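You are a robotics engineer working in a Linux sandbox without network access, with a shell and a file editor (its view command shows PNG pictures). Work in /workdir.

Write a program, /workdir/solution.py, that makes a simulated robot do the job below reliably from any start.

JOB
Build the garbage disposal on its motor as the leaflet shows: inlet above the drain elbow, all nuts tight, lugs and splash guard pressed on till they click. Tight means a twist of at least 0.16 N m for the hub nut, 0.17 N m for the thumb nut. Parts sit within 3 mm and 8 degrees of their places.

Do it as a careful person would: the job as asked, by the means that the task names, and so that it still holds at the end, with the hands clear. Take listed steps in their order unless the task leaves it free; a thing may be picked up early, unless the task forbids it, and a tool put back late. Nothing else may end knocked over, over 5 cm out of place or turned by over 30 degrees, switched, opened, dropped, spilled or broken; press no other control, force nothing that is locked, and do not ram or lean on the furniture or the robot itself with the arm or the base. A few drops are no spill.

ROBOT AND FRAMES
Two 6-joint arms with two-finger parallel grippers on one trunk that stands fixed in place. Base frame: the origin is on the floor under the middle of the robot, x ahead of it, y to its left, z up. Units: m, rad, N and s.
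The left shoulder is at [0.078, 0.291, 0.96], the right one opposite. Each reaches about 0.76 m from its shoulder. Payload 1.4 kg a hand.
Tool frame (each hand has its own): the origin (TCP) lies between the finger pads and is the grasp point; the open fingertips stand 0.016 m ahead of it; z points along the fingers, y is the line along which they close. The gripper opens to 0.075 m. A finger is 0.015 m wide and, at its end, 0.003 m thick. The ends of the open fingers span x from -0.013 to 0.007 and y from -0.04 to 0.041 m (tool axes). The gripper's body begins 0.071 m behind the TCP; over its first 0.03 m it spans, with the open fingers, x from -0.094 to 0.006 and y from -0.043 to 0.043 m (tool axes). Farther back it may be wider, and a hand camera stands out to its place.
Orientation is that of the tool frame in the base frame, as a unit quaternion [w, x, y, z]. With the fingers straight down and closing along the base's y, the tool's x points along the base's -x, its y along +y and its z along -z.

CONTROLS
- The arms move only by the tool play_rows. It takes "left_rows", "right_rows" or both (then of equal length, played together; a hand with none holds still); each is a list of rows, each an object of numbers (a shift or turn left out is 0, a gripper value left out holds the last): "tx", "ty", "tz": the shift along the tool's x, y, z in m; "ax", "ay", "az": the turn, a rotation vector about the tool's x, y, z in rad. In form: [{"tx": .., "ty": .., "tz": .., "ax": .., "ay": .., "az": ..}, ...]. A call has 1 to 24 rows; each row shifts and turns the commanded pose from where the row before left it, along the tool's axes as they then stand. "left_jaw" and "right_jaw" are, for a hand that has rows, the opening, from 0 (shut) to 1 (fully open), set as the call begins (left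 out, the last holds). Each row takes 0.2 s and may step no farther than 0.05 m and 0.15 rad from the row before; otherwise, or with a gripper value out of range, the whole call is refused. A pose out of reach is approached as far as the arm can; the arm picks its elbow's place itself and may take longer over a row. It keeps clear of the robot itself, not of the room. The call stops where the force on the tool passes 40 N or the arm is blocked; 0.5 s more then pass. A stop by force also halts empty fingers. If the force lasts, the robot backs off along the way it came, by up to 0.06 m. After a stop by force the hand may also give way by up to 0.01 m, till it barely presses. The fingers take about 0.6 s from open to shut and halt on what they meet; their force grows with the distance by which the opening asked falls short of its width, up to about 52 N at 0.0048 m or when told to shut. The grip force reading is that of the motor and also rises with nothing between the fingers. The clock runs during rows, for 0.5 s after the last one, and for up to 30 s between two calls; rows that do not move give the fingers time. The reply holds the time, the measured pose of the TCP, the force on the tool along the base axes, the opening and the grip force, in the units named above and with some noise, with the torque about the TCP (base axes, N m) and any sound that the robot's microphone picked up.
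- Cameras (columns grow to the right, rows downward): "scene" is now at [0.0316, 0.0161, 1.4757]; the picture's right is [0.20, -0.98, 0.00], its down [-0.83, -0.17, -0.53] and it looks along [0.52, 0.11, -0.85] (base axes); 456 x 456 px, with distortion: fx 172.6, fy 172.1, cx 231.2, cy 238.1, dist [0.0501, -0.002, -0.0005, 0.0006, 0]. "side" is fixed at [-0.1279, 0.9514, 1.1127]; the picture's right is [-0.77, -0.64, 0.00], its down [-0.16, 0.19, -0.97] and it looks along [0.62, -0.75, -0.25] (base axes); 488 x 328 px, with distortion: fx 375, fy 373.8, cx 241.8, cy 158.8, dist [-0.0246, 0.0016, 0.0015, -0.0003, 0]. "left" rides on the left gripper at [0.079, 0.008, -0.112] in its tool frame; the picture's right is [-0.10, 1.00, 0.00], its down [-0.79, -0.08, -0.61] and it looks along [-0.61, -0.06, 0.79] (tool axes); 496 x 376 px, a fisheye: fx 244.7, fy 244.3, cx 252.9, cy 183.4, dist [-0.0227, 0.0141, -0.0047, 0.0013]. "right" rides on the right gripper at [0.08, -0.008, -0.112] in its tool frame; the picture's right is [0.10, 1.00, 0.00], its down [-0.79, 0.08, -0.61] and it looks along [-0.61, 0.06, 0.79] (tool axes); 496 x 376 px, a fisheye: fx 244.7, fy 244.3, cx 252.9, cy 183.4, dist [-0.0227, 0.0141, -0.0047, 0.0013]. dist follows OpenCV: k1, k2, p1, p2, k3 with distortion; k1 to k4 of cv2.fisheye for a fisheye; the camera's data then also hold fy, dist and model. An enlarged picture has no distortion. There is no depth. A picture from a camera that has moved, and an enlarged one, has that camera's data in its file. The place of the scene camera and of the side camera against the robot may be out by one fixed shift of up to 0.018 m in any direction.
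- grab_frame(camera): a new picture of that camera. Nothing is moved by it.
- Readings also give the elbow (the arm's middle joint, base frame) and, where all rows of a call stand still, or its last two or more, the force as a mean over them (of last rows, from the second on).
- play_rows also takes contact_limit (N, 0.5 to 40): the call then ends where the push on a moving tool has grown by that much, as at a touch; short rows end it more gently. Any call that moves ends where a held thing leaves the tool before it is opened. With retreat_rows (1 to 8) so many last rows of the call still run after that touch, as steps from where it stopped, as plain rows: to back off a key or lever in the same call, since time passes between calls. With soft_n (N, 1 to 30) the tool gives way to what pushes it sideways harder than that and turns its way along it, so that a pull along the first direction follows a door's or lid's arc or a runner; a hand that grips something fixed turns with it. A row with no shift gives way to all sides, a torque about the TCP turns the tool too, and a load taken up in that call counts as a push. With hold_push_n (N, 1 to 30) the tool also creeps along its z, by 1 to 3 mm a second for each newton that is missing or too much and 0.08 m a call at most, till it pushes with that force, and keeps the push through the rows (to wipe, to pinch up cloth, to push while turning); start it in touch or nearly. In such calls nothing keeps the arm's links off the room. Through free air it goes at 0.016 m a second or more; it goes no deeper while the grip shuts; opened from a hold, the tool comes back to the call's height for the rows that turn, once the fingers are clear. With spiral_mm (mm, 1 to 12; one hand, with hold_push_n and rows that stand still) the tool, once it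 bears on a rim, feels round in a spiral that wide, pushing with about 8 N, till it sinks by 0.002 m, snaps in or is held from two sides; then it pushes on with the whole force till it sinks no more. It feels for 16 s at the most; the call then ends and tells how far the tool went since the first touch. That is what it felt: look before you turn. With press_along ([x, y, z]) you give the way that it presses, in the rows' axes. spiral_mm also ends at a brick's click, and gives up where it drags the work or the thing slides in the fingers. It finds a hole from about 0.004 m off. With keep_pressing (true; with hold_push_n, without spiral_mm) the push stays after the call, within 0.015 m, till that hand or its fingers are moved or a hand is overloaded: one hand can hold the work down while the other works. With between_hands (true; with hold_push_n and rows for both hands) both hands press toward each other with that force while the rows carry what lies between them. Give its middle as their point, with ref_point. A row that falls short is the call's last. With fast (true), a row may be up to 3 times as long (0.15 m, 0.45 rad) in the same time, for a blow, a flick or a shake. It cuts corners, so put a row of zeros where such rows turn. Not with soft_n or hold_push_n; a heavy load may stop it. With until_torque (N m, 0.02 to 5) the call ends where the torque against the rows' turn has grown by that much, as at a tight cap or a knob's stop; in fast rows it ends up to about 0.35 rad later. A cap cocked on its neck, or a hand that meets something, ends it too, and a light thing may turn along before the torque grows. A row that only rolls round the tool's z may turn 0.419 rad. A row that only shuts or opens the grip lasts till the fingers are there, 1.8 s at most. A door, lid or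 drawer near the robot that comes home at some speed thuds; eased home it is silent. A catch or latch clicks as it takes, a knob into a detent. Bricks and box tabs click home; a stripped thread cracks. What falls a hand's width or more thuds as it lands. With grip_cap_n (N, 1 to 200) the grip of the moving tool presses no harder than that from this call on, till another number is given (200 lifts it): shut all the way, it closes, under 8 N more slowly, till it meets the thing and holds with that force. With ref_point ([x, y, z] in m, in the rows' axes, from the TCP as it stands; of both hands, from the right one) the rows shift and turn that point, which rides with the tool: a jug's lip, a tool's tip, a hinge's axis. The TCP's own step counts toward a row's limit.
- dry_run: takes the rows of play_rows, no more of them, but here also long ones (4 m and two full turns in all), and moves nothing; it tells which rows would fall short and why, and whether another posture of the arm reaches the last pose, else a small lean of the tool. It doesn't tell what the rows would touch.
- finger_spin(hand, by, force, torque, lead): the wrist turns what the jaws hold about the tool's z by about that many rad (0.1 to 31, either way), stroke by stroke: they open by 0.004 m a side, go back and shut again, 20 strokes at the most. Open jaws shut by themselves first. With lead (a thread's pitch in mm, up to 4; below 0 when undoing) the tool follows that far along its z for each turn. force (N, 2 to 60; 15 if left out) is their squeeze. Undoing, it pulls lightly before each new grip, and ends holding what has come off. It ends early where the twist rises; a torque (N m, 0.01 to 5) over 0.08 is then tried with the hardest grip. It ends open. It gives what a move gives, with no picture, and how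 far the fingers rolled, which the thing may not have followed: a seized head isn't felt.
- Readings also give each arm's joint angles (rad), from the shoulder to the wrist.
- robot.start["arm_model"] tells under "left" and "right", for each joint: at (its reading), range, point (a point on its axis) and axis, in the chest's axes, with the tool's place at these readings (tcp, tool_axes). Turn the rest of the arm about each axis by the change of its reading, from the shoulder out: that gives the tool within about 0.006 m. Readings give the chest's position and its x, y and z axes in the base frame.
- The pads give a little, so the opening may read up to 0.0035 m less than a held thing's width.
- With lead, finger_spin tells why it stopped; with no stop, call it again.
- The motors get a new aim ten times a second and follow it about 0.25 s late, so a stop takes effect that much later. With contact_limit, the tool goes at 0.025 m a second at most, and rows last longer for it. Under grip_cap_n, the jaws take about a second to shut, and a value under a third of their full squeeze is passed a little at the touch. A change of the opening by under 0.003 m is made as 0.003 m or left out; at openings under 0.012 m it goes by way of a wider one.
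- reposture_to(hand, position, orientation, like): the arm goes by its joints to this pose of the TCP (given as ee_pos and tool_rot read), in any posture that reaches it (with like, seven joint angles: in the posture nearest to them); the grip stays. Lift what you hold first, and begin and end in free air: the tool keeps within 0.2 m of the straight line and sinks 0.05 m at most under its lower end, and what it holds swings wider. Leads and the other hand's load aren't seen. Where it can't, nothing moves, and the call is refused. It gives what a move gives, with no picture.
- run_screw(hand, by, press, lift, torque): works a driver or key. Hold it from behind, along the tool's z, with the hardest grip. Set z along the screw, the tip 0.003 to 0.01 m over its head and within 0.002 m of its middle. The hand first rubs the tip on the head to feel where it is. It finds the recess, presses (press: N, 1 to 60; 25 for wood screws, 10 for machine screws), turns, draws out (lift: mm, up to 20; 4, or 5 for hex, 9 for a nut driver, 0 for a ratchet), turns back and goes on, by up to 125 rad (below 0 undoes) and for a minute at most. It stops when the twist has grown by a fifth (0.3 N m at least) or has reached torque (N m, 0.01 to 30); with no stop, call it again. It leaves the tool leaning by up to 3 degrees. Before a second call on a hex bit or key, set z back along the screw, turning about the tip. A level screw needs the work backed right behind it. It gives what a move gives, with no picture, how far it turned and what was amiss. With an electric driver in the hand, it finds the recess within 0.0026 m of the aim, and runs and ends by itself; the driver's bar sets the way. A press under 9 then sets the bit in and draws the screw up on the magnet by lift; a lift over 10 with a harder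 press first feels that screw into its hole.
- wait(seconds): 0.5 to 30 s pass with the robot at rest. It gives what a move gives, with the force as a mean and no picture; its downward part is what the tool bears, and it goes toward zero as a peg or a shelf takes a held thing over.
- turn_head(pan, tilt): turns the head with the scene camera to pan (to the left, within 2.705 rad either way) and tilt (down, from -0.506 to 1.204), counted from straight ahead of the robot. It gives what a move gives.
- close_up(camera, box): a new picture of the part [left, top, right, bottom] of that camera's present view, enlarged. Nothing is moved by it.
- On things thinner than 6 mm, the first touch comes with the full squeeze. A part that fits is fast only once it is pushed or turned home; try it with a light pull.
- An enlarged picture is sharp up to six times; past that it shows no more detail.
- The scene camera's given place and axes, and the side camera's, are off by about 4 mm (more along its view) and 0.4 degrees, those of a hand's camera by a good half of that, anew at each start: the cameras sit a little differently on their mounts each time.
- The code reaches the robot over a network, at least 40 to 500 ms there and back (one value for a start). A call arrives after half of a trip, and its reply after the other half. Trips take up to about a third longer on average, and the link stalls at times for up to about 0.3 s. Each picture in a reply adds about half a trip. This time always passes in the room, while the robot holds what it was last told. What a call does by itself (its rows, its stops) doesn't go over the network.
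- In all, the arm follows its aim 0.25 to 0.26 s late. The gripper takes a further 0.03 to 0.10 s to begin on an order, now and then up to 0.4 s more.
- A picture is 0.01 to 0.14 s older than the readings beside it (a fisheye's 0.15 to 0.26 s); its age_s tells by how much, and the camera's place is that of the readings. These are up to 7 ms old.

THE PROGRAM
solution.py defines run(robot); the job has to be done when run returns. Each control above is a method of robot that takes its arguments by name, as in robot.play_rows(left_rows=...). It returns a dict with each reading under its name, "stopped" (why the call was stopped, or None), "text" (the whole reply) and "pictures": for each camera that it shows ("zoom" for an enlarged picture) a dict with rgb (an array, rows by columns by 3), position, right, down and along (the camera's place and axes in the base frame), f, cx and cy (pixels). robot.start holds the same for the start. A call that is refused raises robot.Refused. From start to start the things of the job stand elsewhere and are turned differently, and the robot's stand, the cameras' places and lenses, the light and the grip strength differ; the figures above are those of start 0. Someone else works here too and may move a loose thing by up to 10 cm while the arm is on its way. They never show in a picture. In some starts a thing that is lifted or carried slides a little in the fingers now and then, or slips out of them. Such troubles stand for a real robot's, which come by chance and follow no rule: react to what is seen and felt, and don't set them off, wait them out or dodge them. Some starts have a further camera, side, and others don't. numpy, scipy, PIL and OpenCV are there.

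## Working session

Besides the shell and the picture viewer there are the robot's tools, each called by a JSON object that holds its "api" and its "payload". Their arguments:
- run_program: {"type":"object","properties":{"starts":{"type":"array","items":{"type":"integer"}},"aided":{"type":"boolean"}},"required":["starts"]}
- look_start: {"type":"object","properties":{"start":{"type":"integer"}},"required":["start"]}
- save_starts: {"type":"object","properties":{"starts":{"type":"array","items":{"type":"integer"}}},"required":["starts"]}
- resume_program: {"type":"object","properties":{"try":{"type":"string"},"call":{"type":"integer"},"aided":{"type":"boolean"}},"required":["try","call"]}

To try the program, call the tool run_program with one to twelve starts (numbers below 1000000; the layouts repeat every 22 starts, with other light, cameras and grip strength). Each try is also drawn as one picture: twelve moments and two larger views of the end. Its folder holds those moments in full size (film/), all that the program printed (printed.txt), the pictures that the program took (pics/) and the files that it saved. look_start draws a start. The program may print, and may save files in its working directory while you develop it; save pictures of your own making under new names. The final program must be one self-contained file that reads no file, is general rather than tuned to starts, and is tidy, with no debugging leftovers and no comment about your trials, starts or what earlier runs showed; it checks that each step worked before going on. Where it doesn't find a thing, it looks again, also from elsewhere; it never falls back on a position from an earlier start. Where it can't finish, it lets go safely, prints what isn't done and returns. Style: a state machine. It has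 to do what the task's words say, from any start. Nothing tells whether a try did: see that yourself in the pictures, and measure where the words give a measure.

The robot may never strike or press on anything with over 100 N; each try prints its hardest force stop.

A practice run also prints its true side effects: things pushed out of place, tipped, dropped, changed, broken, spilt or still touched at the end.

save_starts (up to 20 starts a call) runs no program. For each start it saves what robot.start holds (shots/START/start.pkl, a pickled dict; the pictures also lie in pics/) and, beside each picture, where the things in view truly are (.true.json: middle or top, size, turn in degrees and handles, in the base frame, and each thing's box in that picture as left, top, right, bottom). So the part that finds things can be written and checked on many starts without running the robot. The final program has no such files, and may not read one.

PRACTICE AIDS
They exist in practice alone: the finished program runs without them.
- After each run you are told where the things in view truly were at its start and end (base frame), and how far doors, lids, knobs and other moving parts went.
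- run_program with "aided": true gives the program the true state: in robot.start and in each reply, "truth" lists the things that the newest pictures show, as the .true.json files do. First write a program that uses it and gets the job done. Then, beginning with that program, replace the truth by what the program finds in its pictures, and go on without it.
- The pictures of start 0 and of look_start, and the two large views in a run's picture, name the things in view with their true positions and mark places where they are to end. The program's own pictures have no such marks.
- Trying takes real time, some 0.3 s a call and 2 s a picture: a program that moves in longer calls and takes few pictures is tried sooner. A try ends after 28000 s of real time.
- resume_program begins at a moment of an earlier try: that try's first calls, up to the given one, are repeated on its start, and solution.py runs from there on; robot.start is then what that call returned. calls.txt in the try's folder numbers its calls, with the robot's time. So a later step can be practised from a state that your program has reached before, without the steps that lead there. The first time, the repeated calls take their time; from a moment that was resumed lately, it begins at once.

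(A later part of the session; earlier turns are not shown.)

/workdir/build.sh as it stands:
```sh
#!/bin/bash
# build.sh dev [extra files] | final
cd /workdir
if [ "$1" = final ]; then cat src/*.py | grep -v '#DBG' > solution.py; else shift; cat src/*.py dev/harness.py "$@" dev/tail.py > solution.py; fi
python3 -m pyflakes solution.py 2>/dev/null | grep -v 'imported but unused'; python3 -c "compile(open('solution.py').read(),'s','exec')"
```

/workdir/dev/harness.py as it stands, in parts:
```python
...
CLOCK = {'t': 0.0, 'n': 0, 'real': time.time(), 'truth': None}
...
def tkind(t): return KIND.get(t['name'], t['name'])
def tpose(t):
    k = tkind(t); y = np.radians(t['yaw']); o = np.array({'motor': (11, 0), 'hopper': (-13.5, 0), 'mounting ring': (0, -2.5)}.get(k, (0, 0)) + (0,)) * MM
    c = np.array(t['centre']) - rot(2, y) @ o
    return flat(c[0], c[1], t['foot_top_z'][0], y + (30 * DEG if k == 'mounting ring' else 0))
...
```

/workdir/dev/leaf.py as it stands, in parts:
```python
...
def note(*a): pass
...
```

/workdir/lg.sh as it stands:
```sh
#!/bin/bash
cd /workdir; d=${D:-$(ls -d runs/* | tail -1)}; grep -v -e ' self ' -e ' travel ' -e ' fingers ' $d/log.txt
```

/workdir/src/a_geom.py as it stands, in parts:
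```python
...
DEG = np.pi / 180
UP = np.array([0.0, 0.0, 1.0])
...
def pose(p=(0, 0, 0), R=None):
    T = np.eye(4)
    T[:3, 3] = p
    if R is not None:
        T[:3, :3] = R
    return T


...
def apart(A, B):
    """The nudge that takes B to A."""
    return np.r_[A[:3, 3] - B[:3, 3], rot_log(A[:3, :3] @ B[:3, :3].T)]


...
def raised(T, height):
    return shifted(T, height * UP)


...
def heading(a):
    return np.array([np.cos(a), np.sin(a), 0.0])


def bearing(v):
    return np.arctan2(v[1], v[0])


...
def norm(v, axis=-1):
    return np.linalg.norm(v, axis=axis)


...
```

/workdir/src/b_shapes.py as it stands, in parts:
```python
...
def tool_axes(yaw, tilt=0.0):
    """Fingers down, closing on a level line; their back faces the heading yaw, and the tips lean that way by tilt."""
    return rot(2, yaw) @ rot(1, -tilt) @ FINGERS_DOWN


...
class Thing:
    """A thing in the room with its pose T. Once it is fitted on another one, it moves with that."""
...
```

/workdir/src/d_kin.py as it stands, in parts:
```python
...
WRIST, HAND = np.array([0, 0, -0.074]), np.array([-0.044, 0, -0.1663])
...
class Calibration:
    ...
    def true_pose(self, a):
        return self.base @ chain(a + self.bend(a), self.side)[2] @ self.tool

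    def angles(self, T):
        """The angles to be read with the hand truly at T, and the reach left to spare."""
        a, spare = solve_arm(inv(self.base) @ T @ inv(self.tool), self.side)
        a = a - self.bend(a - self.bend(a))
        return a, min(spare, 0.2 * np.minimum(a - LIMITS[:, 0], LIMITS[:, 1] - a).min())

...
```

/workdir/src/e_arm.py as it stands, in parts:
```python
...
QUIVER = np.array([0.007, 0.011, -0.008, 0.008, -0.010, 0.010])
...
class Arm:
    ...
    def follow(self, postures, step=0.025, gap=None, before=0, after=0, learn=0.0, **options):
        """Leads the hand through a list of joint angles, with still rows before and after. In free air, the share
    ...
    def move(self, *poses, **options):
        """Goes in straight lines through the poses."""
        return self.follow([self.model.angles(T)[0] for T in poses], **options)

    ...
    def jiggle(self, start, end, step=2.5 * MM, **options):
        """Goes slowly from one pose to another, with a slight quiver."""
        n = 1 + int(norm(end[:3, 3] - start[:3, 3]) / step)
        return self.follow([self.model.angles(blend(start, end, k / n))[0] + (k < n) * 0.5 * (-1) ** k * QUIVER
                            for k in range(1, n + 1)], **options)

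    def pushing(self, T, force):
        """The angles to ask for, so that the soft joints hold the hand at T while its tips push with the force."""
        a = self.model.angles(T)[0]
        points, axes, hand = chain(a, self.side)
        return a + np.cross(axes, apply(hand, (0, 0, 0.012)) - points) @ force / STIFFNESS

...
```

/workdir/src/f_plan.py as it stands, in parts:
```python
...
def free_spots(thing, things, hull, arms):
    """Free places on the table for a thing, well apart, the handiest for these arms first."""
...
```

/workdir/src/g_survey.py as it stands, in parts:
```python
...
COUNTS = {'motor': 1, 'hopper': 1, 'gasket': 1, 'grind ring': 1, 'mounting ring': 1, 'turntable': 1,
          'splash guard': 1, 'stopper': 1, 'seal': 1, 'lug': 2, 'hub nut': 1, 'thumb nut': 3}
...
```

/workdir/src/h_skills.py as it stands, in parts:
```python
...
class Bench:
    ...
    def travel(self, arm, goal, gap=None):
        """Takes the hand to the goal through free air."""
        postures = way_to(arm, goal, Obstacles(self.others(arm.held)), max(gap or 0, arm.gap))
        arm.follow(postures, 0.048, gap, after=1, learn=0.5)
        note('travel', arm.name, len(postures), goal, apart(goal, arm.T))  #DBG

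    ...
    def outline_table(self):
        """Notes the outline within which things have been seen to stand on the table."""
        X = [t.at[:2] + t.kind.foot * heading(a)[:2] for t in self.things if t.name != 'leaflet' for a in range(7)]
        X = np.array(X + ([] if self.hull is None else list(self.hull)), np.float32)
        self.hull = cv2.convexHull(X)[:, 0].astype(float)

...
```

View /workdir/view/a.jpg

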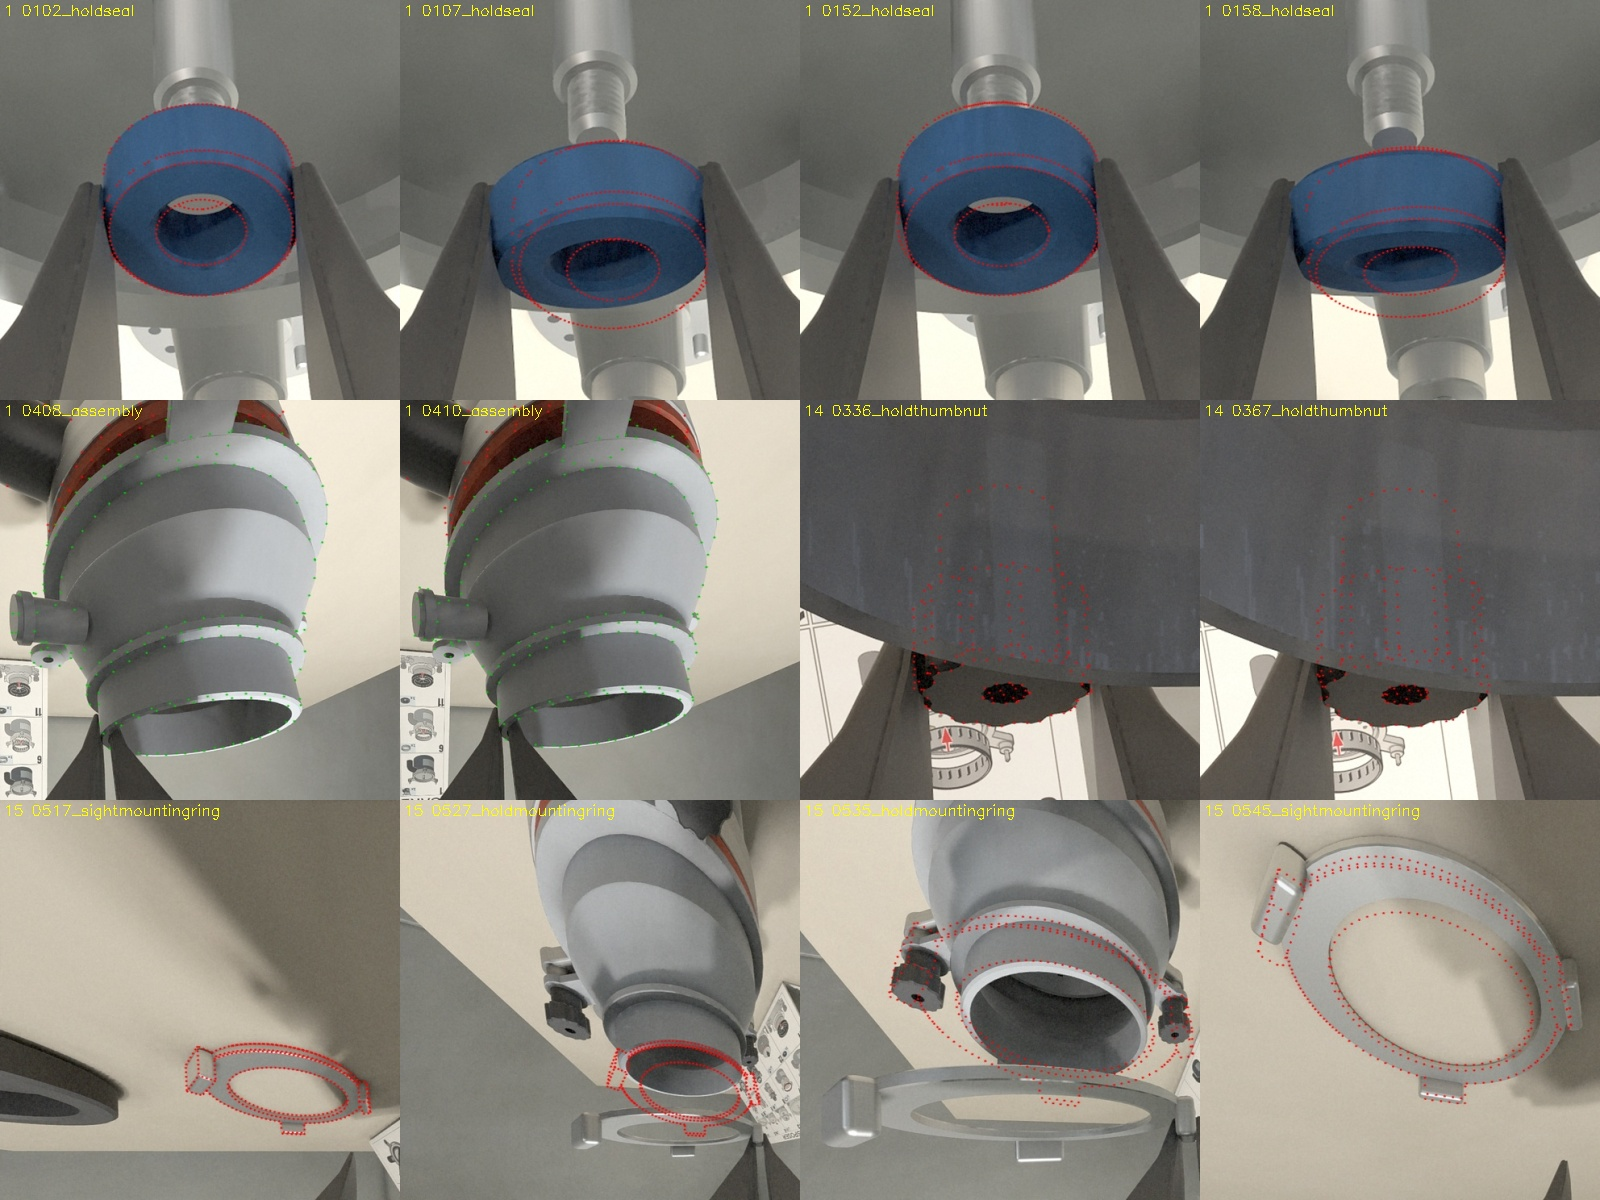

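```bash
cd /workdir; cat src/c_vision.py
```

```text
# ---------------------------------------------------------------- pictures

class View:
    """An undistorted picture and the pose T of its camera (x right, y down, z along)."""

    def __init__(self, rgb, T, f, cx, cy):
        self.rgb, self.T, self.f, self.c = rgb, T, f, np.array([cx, cy], float)
        self.log = np.log(rgb.astype(np.float32) + 14)
        self.cache = {}

    def project(self, X):
        P = apply(inv(self.T), X)
        return self.f * P[..., :2] / np.maximum(P[..., 2:], 1e-3) + self.c

    def rays(self, uv):
        d = (np.asarray(uv, float) - self.c) / self.f
        return np.concatenate([d, np.ones(d.shape[:-1] + (1,))], axis=-1) @ self.T[:3, :3].T

    def on_plane(self, uv, z):
        d = self.rays(uv)
        return self.T[:3, 3] + d * ((z - self.T[2, 3]) / d[..., 2:])

    def scale_at(self, X):
        """Pixels to the metre at a point."""
        return self.f / max(apply(inv(self.T), X)[2], 0.02)

    def inside(self, uv, margin=3):
        h, w = self.rgb.shape[:2]
        return (uv >= margin).all(-1) & (uv[..., 0] < w - margin) & (uv[..., 1] < h - margin)

    def smooth(self, blur):
        """The blurred log picture, and the grain of its edge response at each pixel."""
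        if blur not in self.cache:
            img = cv2.GaussianBlur(self.log, (0, 0), blur)
            step = max(1, int(round(blur)))
            response = sharp_steps(img[::3, ::step])
            level = img.mean(2)
            bins = np.clip((level - 2.6) / 0.3, 0, 9)
            sampled = bins[::3, ::step][:, 4:-4].astype(int)
            centres = [b for b in range(10) if (sampled == b).sum() > 150]
            grain = [np.percentile(response[sampled == b], 40) for b in centres]
            grain = np.interp(bins, np.array(centres) + 0.5, grain).astype(np.float32)
            self.cache[blur] = img, np.maximum(grain, 0.002)
        return self.cache[blur]


def camera_pose(picture):
    axes = np.array([picture['right'], picture['down'], picture['along']], float).T
    u, _, v = np.linalg.svd(axes)
    return pose(picture['position'], u @ v)


def lens_pixels(picture, P):
    """Pixels of points given in the camera's frame, through the lens of a whole picture."""
    r = np.hypot(P[..., 0], P[..., 1]) + 1e-9
    k = picture.get('dist', np.zeros(5))
    if picture.get('model') == 'fisheye':
        t = np.arctan2(r, P[..., 2])
        g = t * (1 + k[0] * t ** 2 + k[1] * t ** 4 + k[2] * t ** 6 + k[3] * t ** 8) / r
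        a, b = P[..., 0] * g, P[..., 1] * g
    else:
        z = np.maximum(P[..., 2], 1e-3)
        x, y = P[..., 0] / z, P[..., 1] / z
        s = np.minimum(x * x + y * y, 6)
        g = 1 + k[0] * s + k[1] * s * s
        a = x * g + 2 * k[2] * x * y + k[3] * (s + 2 * x * x)
        b = y * g + 2 * k[3] * x * y + k[2] * (s + 2 * y * y)
    return np.stack([picture['f'] * a + picture['cx'], picture.get('fy', picture['f']) * b + picture['cy']], -1)


def box_round(picture, P, radius):
    """The square of a whole picture that holds a ball at P in the camera's frame."""
    across = np.cross(P, [0, 1, 0]) / np.hypot(P[0], P[2])
    down = np.cross(P, across) / norm(P)
    uv = lens_pixels(picture, P + radius * np.array([across, -across, down, -down]))
    size = np.array(picture['rgb'].shape[1::-1])
    half = np.clip(np.ptp(uv, axis=0).max() / 2, size.max() / 12, size.min() / 2)
    middle = np.clip((uv.max(0) + uv.min(0)) / 2, half, size - half)
    return [float(x) for x in (*(middle - half), *(middle + half))]


def straightened(picture, f=300.0, size=(560, 440)):
    """The pinhole picture, with its focal length and middle, of a whole picture with a lens."""
    c = (np.array(size) - 1) / 2
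    P = np.dstack([(np.dstack(np.meshgrid(*map(np.arange, size))) - c) / f, np.ones(size[::-1])])
    at = lens_pixels(picture, P).astype(np.float32)
    return cv2.remap(picture['rgb'], at, None, cv2.INTER_CUBIC, borderMode=cv2.BORDER_REPLICATE), f, c[0], c[1]


def sharp_steps(lines):
    """Strength of sharp steps along lines [line, place, colour]; soft shadow edges give none."""
    g = lines[:, 2:] - lines[:, :-2]
    ridge = g[:, 3:-3] - 0.5 * (g[:, :-6] + g[:, 6:])
    agree = np.where(ridge * g[:, 3:-3] > 0, np.minimum(np.abs(ridge), np.abs(g[:, 3:-3])), 0)
    return np.sqrt((agree ** 2).mean(2))


# ---------------------------------------------------------------- fitting meshes to pictures

def hidden(view, X, solids):
    """Which points lie behind a face of one of the (mesh, pose) pairs."""
    eye = view.T[:3, 3]
    uv = view.project(X).astype(np.float32)
    result = np.zeros(len(X), bool)
    for mesh, T in solids:
        local_eye = apply(inv(T), eye)
        front = ((local_eye - mesh.quads[:, 0]) * mesh.quad_normals).sum(1) > 0
        Q, N = mesh.quads[front], mesh.quad_normals[front]
        corners = view.project(apply(T, Q)).astype(np.float32)
        lo, hi = corners.min(1), corners.max(1)
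        i, j = np.nonzero((uv[:, :1] >= lo[:, 0]) & (uv[:, :1] <= hi[:, 0])
                          & (uv[:, 1:] >= lo[:, 1]) & (uv[:, 1:] <= hi[:, 1]))
        side = np.roll(corners, -1, axis=1)[j] - corners[j]
        to = uv[i, None] - corners[j]
        within = (side[..., 0] * to[..., 1] - side[..., 1] * to[..., 0] <= 1e-4).all(1)
        depth = ((Q[j, 0] - apply(inv(T), X[i])) * N[j]).sum(1)
        result[i[within & (depth > 0.12 * MM)]] = True
    return result


def outline(view, mesh, T, others=(), count=500):
    """Points on the mesh's visible edges (its own frame), their directions, and where they lie on which edge."""
    eye = apply(inv(T), view.T[:3, 3])
    facing = ((eye - mesh.ends[:, :1]) * mesh.normals).sum(2) > 0
    edges = np.flatnonzero((facing[:, 0] != facing[:, 1]) | (mesh.crease & facing.any(1)))
    uv = view.project(apply(T, mesh.ends[edges]))
    length = norm(uv[:, 1] - uv[:, 0]) * view.inside(uv.mean(1), -60)
    total = np.cumsum(length)
    at = np.arange(0.5, total[-1], max(total[-1] / (1.6 * count), 2.0))
    k = np.searchsorted(total, at)
    part = 1 - (total[k] - at) / length[k]
    ends = mesh.ends[edges[k]]
    along = ends[:, 1] - ends[:, 0]
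    X = ends[:, 0] + part[:, None] * along
    world = apply(T, X)
    keep = view.inside(view.project(world)) & ~hidden(view, world, [(mesh, T), *others])
    return X[keep], (along / norm(along)[:, None])[keep], edges[k][keep], part[keep]


def edge_normals(view, T, X, along):
    uv = view.project(apply(T, X))
    t = view.project(apply(T, X + 1e-4 * along)) - uv
    t /= norm(t)[:, None] + 1e-12
    return uv, np.c_[-t[:, 1], t[:, 0]]


def edge_jacobian(view, T, X, normal):
    """How far, in pixels along its normal, each point moves under a nudge of T."""
    world = apply(T, X)
    P = apply(inv(view.T), world)
    g = np.c_[normal, -(normal * P[:, :2]).sum(1) / P[:, 2]] * (view.f / P[:, 2:])
    g = g @ view.T[:3, :3].T
    return np.c_[g, np.cross(world - T[:3, 3], g)]


def edge_evidence(view, uv, normal, reach, blur):
    """For each point, how surely (0 to 1) a sharp edge crosses its normal at each step, and exactly where."""
    img, grain = view.smooth(blur)
    step = max(1.0, blur)
    n = int(np.ceil(reach / step))
    t = np.arange(-n - 5, n + 6) * step
    tangent = np.c_[normal[:, 1], -normal[:, 0]]
    lines = 0
    for s in (-2 * step, 0, 2 * step):
        at = ((uv + s * tangent)[:, None] + t[:, None] * normal[:, None]).astype(np.float32)
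        lines = lines + cv2.remap(img, at, None, cv2.INTER_LINEAR, borderMode=cv2.BORDER_REPLICATE) / 3
    s = sharp_steps(lines)
    floor = cv2.remap(grain, uv[:, None].astype(np.float32), None, cv2.INTER_NEAREST,
                      borderMode=cv2.BORDER_REPLICATE) * 3.5 + 0.008
    left, mid, right = s[:, :-2], s[:, 1:-1], s[:, 2:]
    peak = (mid > left) & (mid >= right)
    offset = np.where(peak, 0.5 * (left - right) / np.minimum(left - 2 * mid + right, -1e-9), 0)
    ratio = (mid / floor) ** 3
    return peak * ratio / (1 + ratio), t[5:-5] + offset * step


def match(evidence, place, shift, width):
    """Each point's likely edge offset near its shift, and the trust in it."""
    w = evidence * np.exp(-0.5 * ((place - shift[:, None]) / width) ** 2)
    total = w.sum(1)
    return (w * place).sum(1) / (total + 1e-9), total / (total + 0.15)


def edge_map(view, shrink):
    """Sharp edges of the shrunken picture, one layer for each of eight directions."""
    key = ('map', shrink)
    if key not in view.cache:
        img = cv2.GaussianBlur(view.log, (0, 0), 1.1)
        img = img - 0.9 * cv2.GaussianBlur(img, (0, 0), 3.0)
        gx, gy = (cv2.Sobel(img, cv2.CV_32F, *d, scale=0.25) for d in ((1, 0), (0, 1)))
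        xx, yy, xy = (cv2.blur((g * h).mean(2), (3, 3)) for g, h in ((gx, gx), (gy, gy), (gx, gy)))
        power = np.hypot(xx - yy, 2 * xy)
        strength = power / (power + (3.0 * view.smooth(1.0)[1] + 0.008) ** 2)
        angle = 0.5 * np.arctan2(2 * xy, xx - yy)
        size = (view.rgb.shape[1] // shrink, view.rgb.shape[0] // shrink)
        layers = []
        for k in range(8):
            layer = (strength * np.cos(angle - k * np.pi / 8) ** 12).astype(np.float32)
            layer = cv2.dilate(layer, np.ones((shrink | 1, shrink | 1), np.uint8))
            layer = cv2.resize(layer[:size[1] * shrink, :size[0] * shrink], size, interpolation=cv2.INTER_AREA)
            layers.append(layer - 0.7 * cv2.blur(layer, (13, 13)))
        view.cache[key] = np.array(layers)
    return view.cache[key]


def sweep(view, mesh, T, others, reach, shrink, best=2):
    """Slides the mesh's outline over the picture; gives the best (score, pixel shift) pairs."""
    X, along = outline(view, mesh, T, others, 160)[:2]
    if len(X) < 20:
        return []
    uv, normal = edge_normals(view, T, X, along)
    n = int(np.ceil(reach / shrink)) + 1
    layers = np.pad(edge_map(view, shrink), ((0, 0), (n, n + 1), (n, n + 1)))
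    windows = np.lib.stride_tricks.sliding_window_view(layers, (2 * n + 1, 2 * n + 1), axis=(1, 2))
    k = np.round(np.arctan2(normal[:, 1], normal[:, 0]) * 8 / np.pi).astype(int) % 8
    u, v = ((uv + 0.5) // shrink).astype(int).T
    score = windows[k, v, u].mean(0)
    peaks = np.argwhere(score >= cv2.dilate(score, np.ones((5, 5), np.uint8)))
    peaks = peaks[np.argsort(-score[tuple(peaks.T)])[:best]]
    return [(score[tuple(p)], (p[::-1] - n) * float(shrink)) for p in peaks]


class Fit:
    """A mesh's pose T, its covariance, and the share of its outline that the picture bears out."""

    def __init__(self, T, cov, score, points):
        self.T, self.cov, self.score, self.points = T, cov, score, points


def refine(view, mesh, T, prior, cov, others=(), widths=(6, 3, 1.5)):
    """Draws the mesh's edges onto those of the picture, held loosely to a prior pose."""
    stiff = np.linalg.inv(cov)
    for width in widths:
        X, along = outline(view, mesh, T, others, 250 if width > 2 else 500)[:2]
        if len(X) < 20:
            return Fit(T, cov, 0.0, 0)
        uv, normal = edge_normals(view, T, X, along)
        J = edge_jacobian(view, T, X, normal)
        evidence, place = edge_evidence(view, uv, normal, 3.5 * width, 1.5 if width > 4 else 1.0)
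        away = apart(T, prior)
        d = np.zeros(6)
        for w in width * np.array([1, 1, 0.8, 0.8, 0.65, 0.65, 0.55, 0.55]):
            target, trust = match(evidence, place, J @ d, w)
            weight = trust * min(1.0, 60 / len(X)) / (0.5 * w) ** 2
            H = J.T @ (weight[:, None] * J) + stiff
            d = np.linalg.solve(H, J.T @ (weight * target) - stiff @ away)
        T = nudge(T, d)
    near = evidence * np.exp(-0.5 * ((place - (J @ d)[:, None]) / 1.2) ** 2)
    return Fit(T, np.linalg.inv(H), near.max(1).mean(), len(X))


def locate(view, mesh, prior, cov, others=(), yaws=(0.0,), tries=3):
    """Finds a mesh in a picture, within about three deviations of the prior pose."""
    middle = apply(prior, mesh.middle)
    scale = view.scale_at(middle)
    ray = middle - view.T[:3, 3]
    ray /= norm(ray)
    lever = np.c_[np.eye(3), -skew(middle - prior[:3, 3])]
    P = apply(inv(view.T), middle)
    A = np.c_[np.eye(2), -P[:2] / P[2]] * scale @ view.T[:3, :3].T @ lever
    S = A @ cov @ A.T
    gain = cov @ A.T @ np.linalg.inv(S + np.eye(2))
    reach = min(3 * np.sqrt(np.linalg.eigvalsh(S)[1]) + 4, 260)
    shrink = int(np.clip(max(mesh.radius * scale / 45, reach / 45), 2, 5))
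    rest = cov - gain @ A @ cov
    depth = ray @ lever @ rest @ lever.T @ ray
    depth_step = 1.5 * shrink / (mesh.radius * scale) * P[2]
    steps = min(int(2.5 * np.sqrt(depth) / depth_step + 0.3), 3)
    found = []
    for yaw in yaws:
        start = prior @ flat(0, 0, 0, yaw)
        for k in range(-steps, steps + 1):
            push = rest @ lever.T @ ray / (depth + 1e-14) * k * depth_step
            for score, shift in sweep(view, mesh, nudge(start, push), others, reach, shrink):
                cost = 0.002 * shift @ np.linalg.solve(S + 9 * np.eye(2), shift)
                found.append((score - cost, start, push + gain @ shift))
    found.sort(key=lambda c: -c[0])
    best = Fit(prior, cov, 0.0, 0)
    for score, start, d in found[:tries]:
        if score < 0.6 * found[0][0]:
            break
        fit = refine(view, mesh, nudge(start, d), start, cov, others, (2.0 * shrink, 1.0 * shrink, 1.5))
        if fit.score > best.score:
            best = fit
    return best
```

```bash
cd /workdir; D=runs/032_start15 ./lg.sh | awk '$1>=513' | grep -v -e cand -e arrive -e '  back' -e '  turn' -e ' face ' -e 'still there' -e ' comb '| cut -c1-110 | sed 's/real.*//' | awk '!/miss|assembly/ || NR%6<2' | head -90
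```

```text
513 1040 == inspect thumb nut 
514 1040 part thumb nut 0.532 426 [0.6 -0.9 -1.1 | -1.2 -1.2 -10.4]
514 1040 == choose thumb nut 
514 1040 == plan mounting ring 
514 1040 plan mounting ring 3.78 left 50 3.8 True
514 1040 == fetch mounting ring 
517 1045 sight mounting ring 0.748 691 [10.4 0.4 8.2 | 0.2 -1.0 -0.2]
522 1056 at grasp [15.0 1.4 36.3 | 0.3 -4.8 0.1]
523 1057 gap 0.0068
527 1064 hold mounting ring 0.398 682 2 [-18.6 -2.8 32.8 | -4.3 -17.6 -5.4]
527 1064 == insert mounting ring 
528 1064 assembly 0.714 202 [0.9 1.9 1.0 | -0.2 0.1 0.2]
532 1071 miss [0.8 -0.5 -0.1 | 0.1 -0.0 0.2]
534 1074 assembly 0.659 196 [0.9 0.7 0.9 | -0.2 -0.1 0.1]
535 1074 hold mounting ring 0.321 679 2 [7.2 3.7 0.6 | -1.7 2.7 4.9]
535 1074 SETBACK the mounting ring does not show in the fingers
535 1074 == recover mounting ring 
539 1082 hold mounting ring 0.224 679 2 [16.1 4.1 8.4 | 1.1 1.7 9.8]
545 1092 sight mounting ring 0.3 687 [1.8 -11.9 -3.5 | -0.2 0.9 -2.1]
545 1092 SETBACK the mounting ring is not where it was
545 1092 == recover mounting ring 
547 1096 == review mounting ring 
559 1098 survey ['mounting ring']
559 1098 == hunt mounting ring 
562 1110 == choose mounting ring 
562 1110 == plan mounting ring 
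562 1110 plan mounting ring 1.76 left 15 1.8 True
562 1110 == fetch mounting ring 
565 1117 sight mounting ring 0.749 674 [-2.1 0.1 1.7 | 0.5 0.2 0.0]
568 1124 at grasp [0.7 0.7 1.4 | 0.0 -0.2 -0.2]
569 1126 gap 0.0068
573 1132 hold mounting ring 0.718 665 1 [1.7 -0.5 -0.7 | 0.3 -0.2 -0.9]
573 1132 == insert mounting ring 
576 1136 assembly 0.687 214 [0.2 0.7 0.6 | -0.3 0.3 0.4]
576 1136 miss [0.6 -4.6 -1.2 | 0.4 -0.0 0.4]
579 1139 hold mounting ring 0.722 665 1 [0.1 -0.0 0.1 | 0.0 0.0 0.1]
580 1142   sink to 12 [-0.1 -0.2 11.3 | 0.1 0.4 -0.1] [3.9 0.5 -0.1]
581 1144   sink to -5 [0.1 0.7 1.1 | 0.2 -0.6 0.1] [9.3 2.7 6.5]
583 1147 == inspect mounting ring 
584 1147 part mounting ring 0.802 504 [0.2 0.4 0.9 | -0.3 0.2 -0.2]
584 1147 == choose mounting ring 
584 1147 == plan splash guard 
584 1147 plan splash guard 1.54 left 30 1.5 True
584 1147 == fetch splash guard 
587 1152 sight splash guard 0.639 597 [-6.1 1.1 -5.4 | 0.1 1.0 -0.3]
590 1160 at grasp [2.2 -0.4 3.1 | 0.0 -0.5 0.1]
591 1162 gap 0.0144
595 1168 hold splash guard 0.557 551 2 [-4.1 -0.4 -5.5 | -0.2 -1.2 0.3]
595 1168 == insert splash guard 
596 1168 assembly 0.694 221 [0.5 1.2 0.5 | -0.4 0.4 0.3]
600 1175 miss [2.0 -0.7 1.1 | -0.0 0.1 -0.0]
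602 1178 assembly 0.687 232 [0.3 1.7 0.2 | -0.5 0.4 0.3]
603 1178 hold splash guard 0.6 553 2 [-0.0 -0.0 -0.0 | -0.3 0.0 -0.6]
604 1182   sink to 4 [0.3 -0.2 5.1 | 0.0 -0.1 -0.2] [0.2 -0.4 1.0]
605 1183   sink to -5 [0.8 0.0 0.4 | 0.1 -0.2 -0.0] [0.1 0.3 3.3]
607 1186 == inspect splash guard 
608 1186 assembly 0.678 193 [0.5 1.5 -0.5 | -0.8 0.7 0.1]
608 1186 part splash guard 0.622 596 [0.2 -0.8 1.4 | 0.8 -0.8 -0.3]
608 1186 == press splash guard 
612 1194 push 10 [-1.9 0.1 -0.4 | -0.4 0.4 0.2] [1.8 1.0 11.8]
613 1196 push 14 [-1.9 -0.0 -0.7 | -0.3 0.5 0.2] [1.5 1.2 14.4]
614 1197 push 18 [-1.7 -0.2 -1.2 | -0.2 0.4 0.2] [-0.5 1.4 16.7]
615 1199 HEARD snap
615 1199 push 22 [-2.3 -0.0 -2.6 | -0.4 0.6 0.2] [0.5 1.2 21.5]
617 1202 == inspect splash guard 
618 1202 part splash guard 0.609 616 [0.5 -0.3 -0.2 | 1.0 -0.4 1.1]
618 1202 == choose splash guard 
618 1202 == plan stopper 
618 1202 plan stopper 0.179 left 15 0.2 True
618 1202 == fetch stopper 
621 1206 sight stopper 0.777 742 [0.1 -1.1 1.6 | 0.0 -0.2 -0.8]
624 1214 at grasp [2.0 -0.0 2.7 | 0.2 -0.5 -0.0]
625 1216 gap 0.0205
629 1222 hold stopper 0.621 676 1 [-0.1 -0.3 0.1 | 0.3 -0.1 0.6]
629 1222 == insert stopper 
632 1226 assembly 0.693 243 [0.3 0.3 0.4 | -0.0 0.1 0.2]
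632 1226 miss [4.3 0.1 1.6 | 0.3 0.0 -0.0]
635 1229 hold stopper 0.662 673 1 [0.1 0.1 -0.2 | -0.0 -0.0 0.8]
636 1232   sink to 7 [0.0 -1.2 8.3 | -0.0 -0.1 -0.2] [2.8 0.6 3.2]
637 1234   sink to -2 [0.0 -0.3 0.9 | 0.1 -0.1 -0.1] [2.0 1.4 2.3]
639 1237 == inspect stopper 
640 1237 part stopper 0.803 496 [0.3 -0.6 0.6 | 0.5 -0.4 -2.2]
640 1237 == choose stopper 
640 1237 == finish None 
643 1242 END []
```

```bash
cd /workdir; D=runs/032_start1 ./lg.sh | awk '$1>=300 && $1<=365' | grep -v -e cand -e ' face ' -e 'still there' -e ' comb ' -e miss -e assembly | cut -c1-110 | sed 's/real.*//' | head -70
```

```text
300 478 == inspect hub nut 
301 478 part hub nut 0.8 258 [0.5 0.3 8.1 | 0.9 1.2 59.9]
301 478 == screw hub nut 
301 478 wrench left 0 3.14
306 494    arrive [0.2 -0.5 0.4 | -0.2 -0.2 -0.0]
307 495 == run_down hub nut 
308 496   back [1.1 -0.5 0.6 | -0.0 -0.1 -0.3]
309 500   turn 5.12 [-0.3 -2.5 0.9 | -0.6 0.1 0.0] 0.0246 0.09 True
310 504   back [-0.7 -0.4 -1.2 | 0.3 0.3 -0.1]
311 508   turn 8.25 [1.3 -0.6 0.4 | -0.7 -0.1 -0.0] 0.0243 0.11 True
312 511   back [-0.4 -0.7 -0.5 | -0.1 0.1 0.3]
313 515   turn 11.4 [0.8 -1.0 -0.1 | -0.8 0.4 0.0] 0.022 0.1 True
314 519   back [-1.1 0.0 -0.1 | 0.1 0.2 -0.2]
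315 522   turn 14.5 [1.0 -1.0 -0.1 | -0.8 -0.1 -0.0] 0.022 0.07 True
316 526   back [-0.5 0.1 0.4 | 0.1 -0.1 0.0]
317 530   turn 17.7 [0.1 -2.3 0.3 | -0.9 -0.2 -0.0] 0.022 0.1 True
318 533   back [-0.7 -0.4 0.2 | 0.1 -0.1 -0.1]
319 537   turn 20.8 [0.4 -1.5 -0.2 | -1.0 -0.1 -0.0] 0.022 0.09 True
320 541   back [0.1 -0.3 0.0 | -0.2 -0.1 0.2]
321 544   turn 23.9 [0.3 -2.0 -0.4 | -0.7 0.1 0.0] 0.022 0.1 True
322 547   back [-1.3 -0.4 -0.6 | -0.1 0.2 -0.1]
323 551   turn 27 [1.3 -0.5 -0.0 | -0.7 0.1 0.0] 0.022 0.11 True
324 555   back [-1.2 -0.7 -0.2 | 0.1 -0.2 -0.2]
325 558   turn 30.2 [0.7 -1.2 1.5 | -0.9 -0.0 -0.0] 0.022 0.1 True
326 562   back [0.2 -0.7 0.2 | 0.0 -0.2 0.3]
328 570   turn 33.3 [0.5 -0.6 -0.2 | -0.8 0.4 -0.0] 0.022 0.13 True
329 574   back [-0.3 -0.4 -0.2 | -0.0 -0.1 0.0]
331 582   turn 36.4 [0.1 -0.6 -0.8 | -0.7 0.2 -0.0] 0.022 0.09 True
332 585   back [-0.8 0.8 -0.0 | -0.1 0.1 -0.1]
333 590 STOPPED stopped in row 16 (left hand): the torque grew by the amount asked; the commanded pose is now 
333 590   turn 38.1 [-0.0 -1.0 -0.8 | -0.8 0.0 0.0] 0.022 -0.01 False
333 590 == tighten hub nut 
334 592   back [-0.6 -0.7 1.0 | -0.3 0.2 0.1]
335 594    arrive [-0.5 0.4 -0.5 | 0.0 0.0 0.3]
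337 596   twist 0.21 [-1.3 -0.1 -0.5 | 0.0 0.3 1.7] 0.0216
338 597   twist 0.21 [-0.9 -0.7 -0.4 | -0.0 0.1 2.4] 0.0216
339 598   twist 0.32 [-0.9 -0.7 -0.7 | -0.1 0.2 2.6] 0.0216
340 600   twist 0.6 [-1.2 -0.6 -0.3 | 0.1 0.4 3.3] 0.0216
341 601   twist 0.41 [-0.9 -0.7 -0.8 | -0.1 0.3 3.8] 0.0217
342 602   twist 0.57 [-0.8 -0.7 -0.8 | -0.0 0.3 4.4] 0.0217
345 605 == inspect hub nut 
346 605 part hub nut 0.703 279 [0.2 0.3 0.4 | 0.6 -0.8 12.0]
346 605 == choose hub nut 
346 605 == plan grind ring 
346 605 plan grind ring 1.32 left 15 1.3 True
346 605 == fetch grind ring 
349 610 sight grind ring 0.892 734 [-0.4 0.1 0.8 | -0.2 0.1 -0.2]
350 613    arrive [-0.8 -0.2 0.2 | 0.1 -0.1 -0.1]
351 615 at grasp [-0.4 1.0 0.4 | 0.2 0.1 0.4]
352 617 gap 0.0035
356 622 hold grind ring 0.857 668 1 [0.1 -0.2 0.7 | 0.8 -2.1 0.7]
356 622 == insert grind ring 
```

```bash
cd /workdir; awk '$1>=514 && $1<=527' runs/032_start15/log.txt | cut -c1-120; for n in 515 518 519 520 521 522 523 524; do grep -A1 "^$n " runs/032_start15/spy.txt | tr -d '\n'| sed 's/right_[^;]*;//g; s/chest[^;]*;//g; s/left_\(ft\|mean\|elbow\|finger_force\)[^;]*;//g; s/left joints[^;]*;//; s/head pan[^;]*//; s/  */ /g' | cut -c1-420; echo; done
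```

```text
514 1040 assembly 0.709 211 [0.0 0.2 0.7 | -0.3 0.2 0.2]
514 1040 part thumb nut 0.532 426 [0.6 -0.9 -1.1 | -1.2 -1.2 -10.4]
514 1040 == choose thumb nut real 2768 cpu 92
514 1040 == plan mounting ring real 2768 cpu 92
514 1040 plan mounting ring 3.78 left 50 3.8 True
514 1040 == fetch mounting ring real 2768 cpu 92
515 1045 travel left 17 (716.3 313.5 791.6 y-16 l130.0) [-8.2 -6.3 -20.2 | -0.1 1.1 -0.1]
516 1045 self left 0.692 407 [2.7 2.3 20.5 | 0.7 -2.6 1.6]
517 1045 sight mounting ring 0.748 691 [10.4 0.4 8.2 | 0.2 -1.0 -0.2]
518 1048    arrive [2.5 5.9 16.5 | -0.2 -1.0 0.3]
519 1050    arrive [-2.7 -0.3 -8.6 | -0.4 0.9 -0.1]
520 1052    arrive [-9.5 -0.9 -21.1 | -0.4 2.9 -0.0]
521 1054    arrive [0.3 1.1 5.8 | 0.2 -0.5 0.0]
522 1056 at grasp [15.0 1.4 36.3 | 0.3 -4.8 0.1]
523 1057 gap 0.0068
525 1064 travel left 18 (395.8 512.4 1045.5 y-13 l125.5) [6.8 2.0 7.4 | 0.0 -0.4 -0.2]
526 1064 self left 0.593 355 [2.5 -2.3 -1.4 | -0.2 0.5 0.3]
527 1064 hold mounting ring 0.398 682 2 [-18.6 -2.8 32.8 | -4.3 -17.6 -5.4]
527 1064 == insert mounting ring real 2803 cpu 93
515 play_rows {'left_rows': 18, 'left_jaw': 0.48} t: 1045.2; left_ee_pos: [0.7386, 0.3072, 0.8047]; left_tool_rot: [0.409, 0.132, 0.901, -0.066]; left_force: [5.5, -0.2, -0.1]; left_finger_gap: 0.0365; left_joint angles: [-0.063, 1.431, 0.0, 0.375, 0.515, 1.297, -0.234]; 

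518 play_rows {'left_rows': 7, 'left_jaw': 0.27466666666666667} t: 1047.7; left_ee_pos: [0.7415, 0.3068, 0.7909]; left_tool_rot: [0.412, 0.131, 0.899, -0.067]; left_force: [-6.8, -0.2, 3.4]; left_finger_gap: 0.0201; left_joint angles: [-0.063, 1.492, 0.0, 0.311, 0.511, 1.295, -0.23]; left hand out of reach, approached as far as the arm can: row 2 (row 2: the arm is stretched; short by 0.007 m and 0.0 rad); 

519 play_rows {'left_rows': 6, 'left_jaw': 0.27466666666666667} t: 1049.7; left_ee_pos: [0.7359, 0.3006, 0.7661]; left_tool_rot: [0.397, 0.133, 0.905, -0.072]; left_force: [3.2, -1.0, -2.3]; left_finger_gap: 0.0201; left_joint angles: [-0.054, 1.548, 0.0, 0.276, 0.524, 1.293, -0.23]; 

520 play_rows {'left_rows': 6, 'left_jaw': 0.27466666666666667} t: 1051.7; left_ee_pos: [0.7288, 0.3, 0.7539]; left_tool_rot: [0.381, 0.131, 0.912, -0.074]; left_force: [5.8, 0.8, -4.7]; left_finger_gap: 0.0201; left_joint angles: [-0.052, 1.55, 0.0, 0.304, 0.529, 1.297, -0.229]; 

521 play_rows {'left_rows': 6, 'left_jaw': 0.27466666666666667} t: 1053.7; left_ee_pos: [0.7392, 0.3021, 0.7803]; left_tool_rot: [0.408, 0.135, 0.901, -0.065]; left_force: [-3.3, 0.2, -0.4]; left_finger_gap: 0.0201; left_joint angles: [-0.054, 1.471, 0.0, 0.391, 0.461, 1.302, -0.234]; 

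522 play_rows {'left_rows': 7} t: 1055.9; left_ee_pos: [0.7544, 0.3023, 0.7952]; left_tool_rot: [0.441, 0.137, 0.885, -0.059]; left_force: [-4.0, -0.4, 4.0]; left_finger_gap: 0.0201; left_joint angles: [-0.054, 1.517, 0.0, 0.283, 0.45, 1.299, -0.232]; 

523 play_rows {'left_rows': 2, 'grip_cap_n': 200.0, 'left_jaw': 0.0} t: 1057.3; left_ee_pos: [0.7416, 0.3009, 0.7717]; left_tool_rot: [0.41, 0.135, 0.9, -0.067]; left_force: [-5.9, 0.4, 1.8]; left_finger_gap: 0.0068; left_joint angles: [-0.052, 1.536, 0.0, 0.293, 0.489, 1.299, -0.232]; 

524 play_rows {'left_rows': 4} t: 1058.9; left_ee_pos: [0.7335, 0.3012, 0.7905]; left_tool_rot: [0.393, 0.133, 0.907, -0.069]; left_force: [-2.6, 0.1, -1.2]; left_finger_gap: 0.0068; left_joint angles: [-0.052, 1.491, 0.0, 0.291, 0.572, 1.302, -0.232]; 
```

```bash
cd /workdir; cat > spy.sh <<'E'
#!/bin/bash
# spy.sh RUN HAND calls...
cd /workdir; r=$1; o=$([ $2 = left ] && echo right || echo left); shift 2
for n in "$@"; do grep -A1 "^$n " runs/$r/spy.txt | tr -d '\n'| sed "s/${o}_[^;]*;//g; s/chest[^;]*;//g; s/[a-z]*_\(mean\|elbow\)[^;]*;//g; s/[a-z]* joints allow[^;]*;//; s/head pan[^;]*//; s/  */ /g; s/right_\|left_//g" | cut -c1-520; echo; done
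E
chmod +x spy.sh; ./spy.sh 032_start3 right 185 186 187 188; sed -n '/^187 335 SETBACK/,$p' runs/032_start3/log.txt | grep -v -e cand -e comb -e 'still th' | head -14 | cut -c1-120; sed -n 186,189p runs/032_start3/calls.txt | cut -c1-300; ls runs/032_start3/
```

```text
185 play_rows {'rows': 3, 'grip_cap_n': 200.0, 'jaw': 0.0} t: 328.8; ee_pos: [0.6698, -0.1622, 0.7713]; tool_rot: [0.39, 0.011, 0.92, -0.031]; force: [0.1, 0.3, 0.1]; ft_torque: [-0.02, 0.02, -0.02]; finger_gap: 0.0245; finger_force: 59.6; joint angles: [0.278, 1.134, 0.0, 1.084, 0.155, 1.834, 0.195]; ; stops so far: 1

186 play_rows {'rows': 3} t: 330.2; ee_pos: [0.6596, -0.1644, 0.7769]; tool_rot: [0.367, 0.007, 0.929, -0.038]; force: [11.8, 3.7, -6.7]; ft_torque: [0.0, -0.06, 0.0]; finger_gap: 0.0245; finger_force: 59.8; joint angles: [0.279, 1.11, 0.0, 1.084, 0.23, 1.834, 0.195]; ; stops so far: 1

187 play_rows {'rows': 21} t: 335.4; ee_pos: [0.4247, 0.0432, 0.945]; tool_rot: [0.29, -0.627, 0.687, 0.225]; force: [0.3, -0.3, -0.8]; ft_torque: [-0.01, 0.01, 0.02]; finger_gap: 0.0; finger_force: 45.5; joint angles: [0.649, 0.49, 0.0, 1.459, 0.592, 1.087, -0.679]; ; stops so far: 1; stopped in row 20 (right hand): the held thing left the tool; the commanded pose is now the measured one

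188 play_rows {'rows': 1, 'grip_cap_n': 200.0, 'jaw': 0.16} t: 336.6; ee_pos: [0.4246, 0.0432, 0.9452]; tool_rot: [0.29, -0.627, 0.687, 0.225]; force: [-0.1, -0.6, 0.6]; ft_torque: [-0.01, -0.05, -0.02]; finger_gap: 0.0119; finger_force: 0.1; joint angles: [0.649, 0.49, 0.0, 1.459, 0.592, 1.086, -0.679]; ; stops so far: 1

187 335 SETBACK the right arm stopped in row 20 (right hand): the held thing left the tool; the commanded pose is now th
187 335 == recover turntable real 673 cpu 52
189 338 == review turntable real 677 cpu 52
191 345 travel right 24 (80.5 -468.8 1010.0 y0 l180.0) [2.4 0.5 19.0 | 0.0 0.3 -0.3]
202 345 survey ['turntable']
202 345 == hunt turntable real 703 cpu 54
203 358 travel left 20 (336.3 183.2 1000.0 y11 l159.9) [1.5 -1.4 1.7 | -0.0 -0.2 -0.4]
204 358 self left 0.701 338 [0.7 0.3 0.1 | -0.3 0.1 0.1]
216 376 travel left 20 (80.5 468.8 1010.0 y0 l180.0) [-2.9 -1.3 0.6 | -0.4 0.3 0.7]
218 382 travel right 25 (336.3 -183.2 1000.0 y-46 l159.9) [3.1 -0.1 -4.0 | -0.2 -0.4 0.1]
219 382 self right 0.728 380 [1.5 -0.8 0.7 | -0.1 0.3 0.1]
230 400 travel right 25 (80.5 -468.8 1010.0 y0 l180.0) [1.2 1.0 11.9 | 0.5 -0.1 -0.4]
231 404 travel left 19 (336.3 416.8 1000.0 y92 l159.9) [3.0 1.6 -0.3 | 0.5 -0.1 -0.7]
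232 404 self left 0.7 286 [1.5 1.2 -0.8 | -0.2 0.1 -0.1]
186 330.2 s play_rows
187 335.4 s play_rows
188 336.6 s play_rows
189 338.0 s play_rows
calls.txt
ck
film
film.png
log.txt
ov
pics
printed.txt
solution.py
spy.txt
```

```bash
cd /workdir; cat > dev/x_osc.py <<'E'
def hook(job, state):
    arm = job.arms[0]; job.things = [Thing(tkind(t), tpose(t)) for t in CLOCK['truth'] if tkind(t) in COUNTS]
    def pz(spare, tilt=50, z=0.86):
        lo, hi = .3, .8
        for _ in range(20):
            r = (lo + hi) / 2; T = pose(arm.base * (1, 1, 0) + r * heading(-0.1) + z * UP, tool_axes(-0.1, tilt * DEG))
            lo, hi = (r, hi) if arm.spare(T) > spare else (lo, r)
        return T
    def err(T): return apart(arm.T, T)
    def da(T): return ' '.join('%.0f' % v for v in 1e3 * (arm.angles - arm.model.angles(T)[0]))
    job.travel(arm, pz(.06, z=.95))
    for spare in (.04, .02, .01, .005):
        T = pz(spare); arm.lead = np.zeros(6); arm.move(raised(pz(spare + .004), .02), step=.03, after=2); note('SPARE', spare, T, err(raised(pz(spare + .004), .02)))
        for mode in ('q', 'slow', 'big'):
            a = arm.model.angles(T)[0]
            ks = dict(q=(1, -.8, .6, -.4, .2, 0), slow=(1.5, 1.5, -1.2, -1.2, .9, .9, -.6, -.6, .3, .3, 0), big=(2.4, -2, 1.6, -1.2, .8, -.4, .2, 0))[mode]
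            for rep in range(2):
                arm.follow([a + (1 - 2 * rep) * k * QUIVER for k in ks], .045); e = [err(T)[:3]]; d = da(T)
                for k in range(2): arm.follow([], before=1); e.append(err(T)[:3])
                note(mode, *e, d, '/', da(T))
    job.travel(arm, pz(.06, z=.98))
    job.hull = None; job.outline_table()
    spot = min(free_spots(Thing('gasket', np.eye(4)), job.things, job.hull, [arm]), key=lambda p: abs(norm((p - arm.base)[:2]) - .48))
    for tilt in (35, 10):
        T = pose(spot + .02 * UP, tool_axes(bearing(spot - arm.base), tilt * DEG))
        job.travel(arm, raised(T, .03), 0)
        arm.jiggle(raised(T, .03), raised(T, -.025)); T = arm.T; note('PRESS', tilt, T, norm((spot - arm.base)[:2]))
        try:
            for f in range(10, 39, 4):
                a = arm.pushing(T, -f * UP); arm.follow([a], .008, after=2); note(f, apart(arm.model.true_pose(a), arm.T), err(T), arm.force / 1e3)
        except Setback as s: note('stop', f, apart(arm.model.true_pose(a), T))
        arm.move(T, raised(T, .05), step=.015)
    raise SystemExit
E
cat > dev/tail.py <<'E'
_run = run
def run(robot):
    try: _run(robot)
    except SystemExit: pass
    except Exception: note('CRASH', ''.join(traceback.format_exc().splitlines(True)[-7:]))
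E
./build.sh dev dev/x_osc.py
```

```text
(no output)
```

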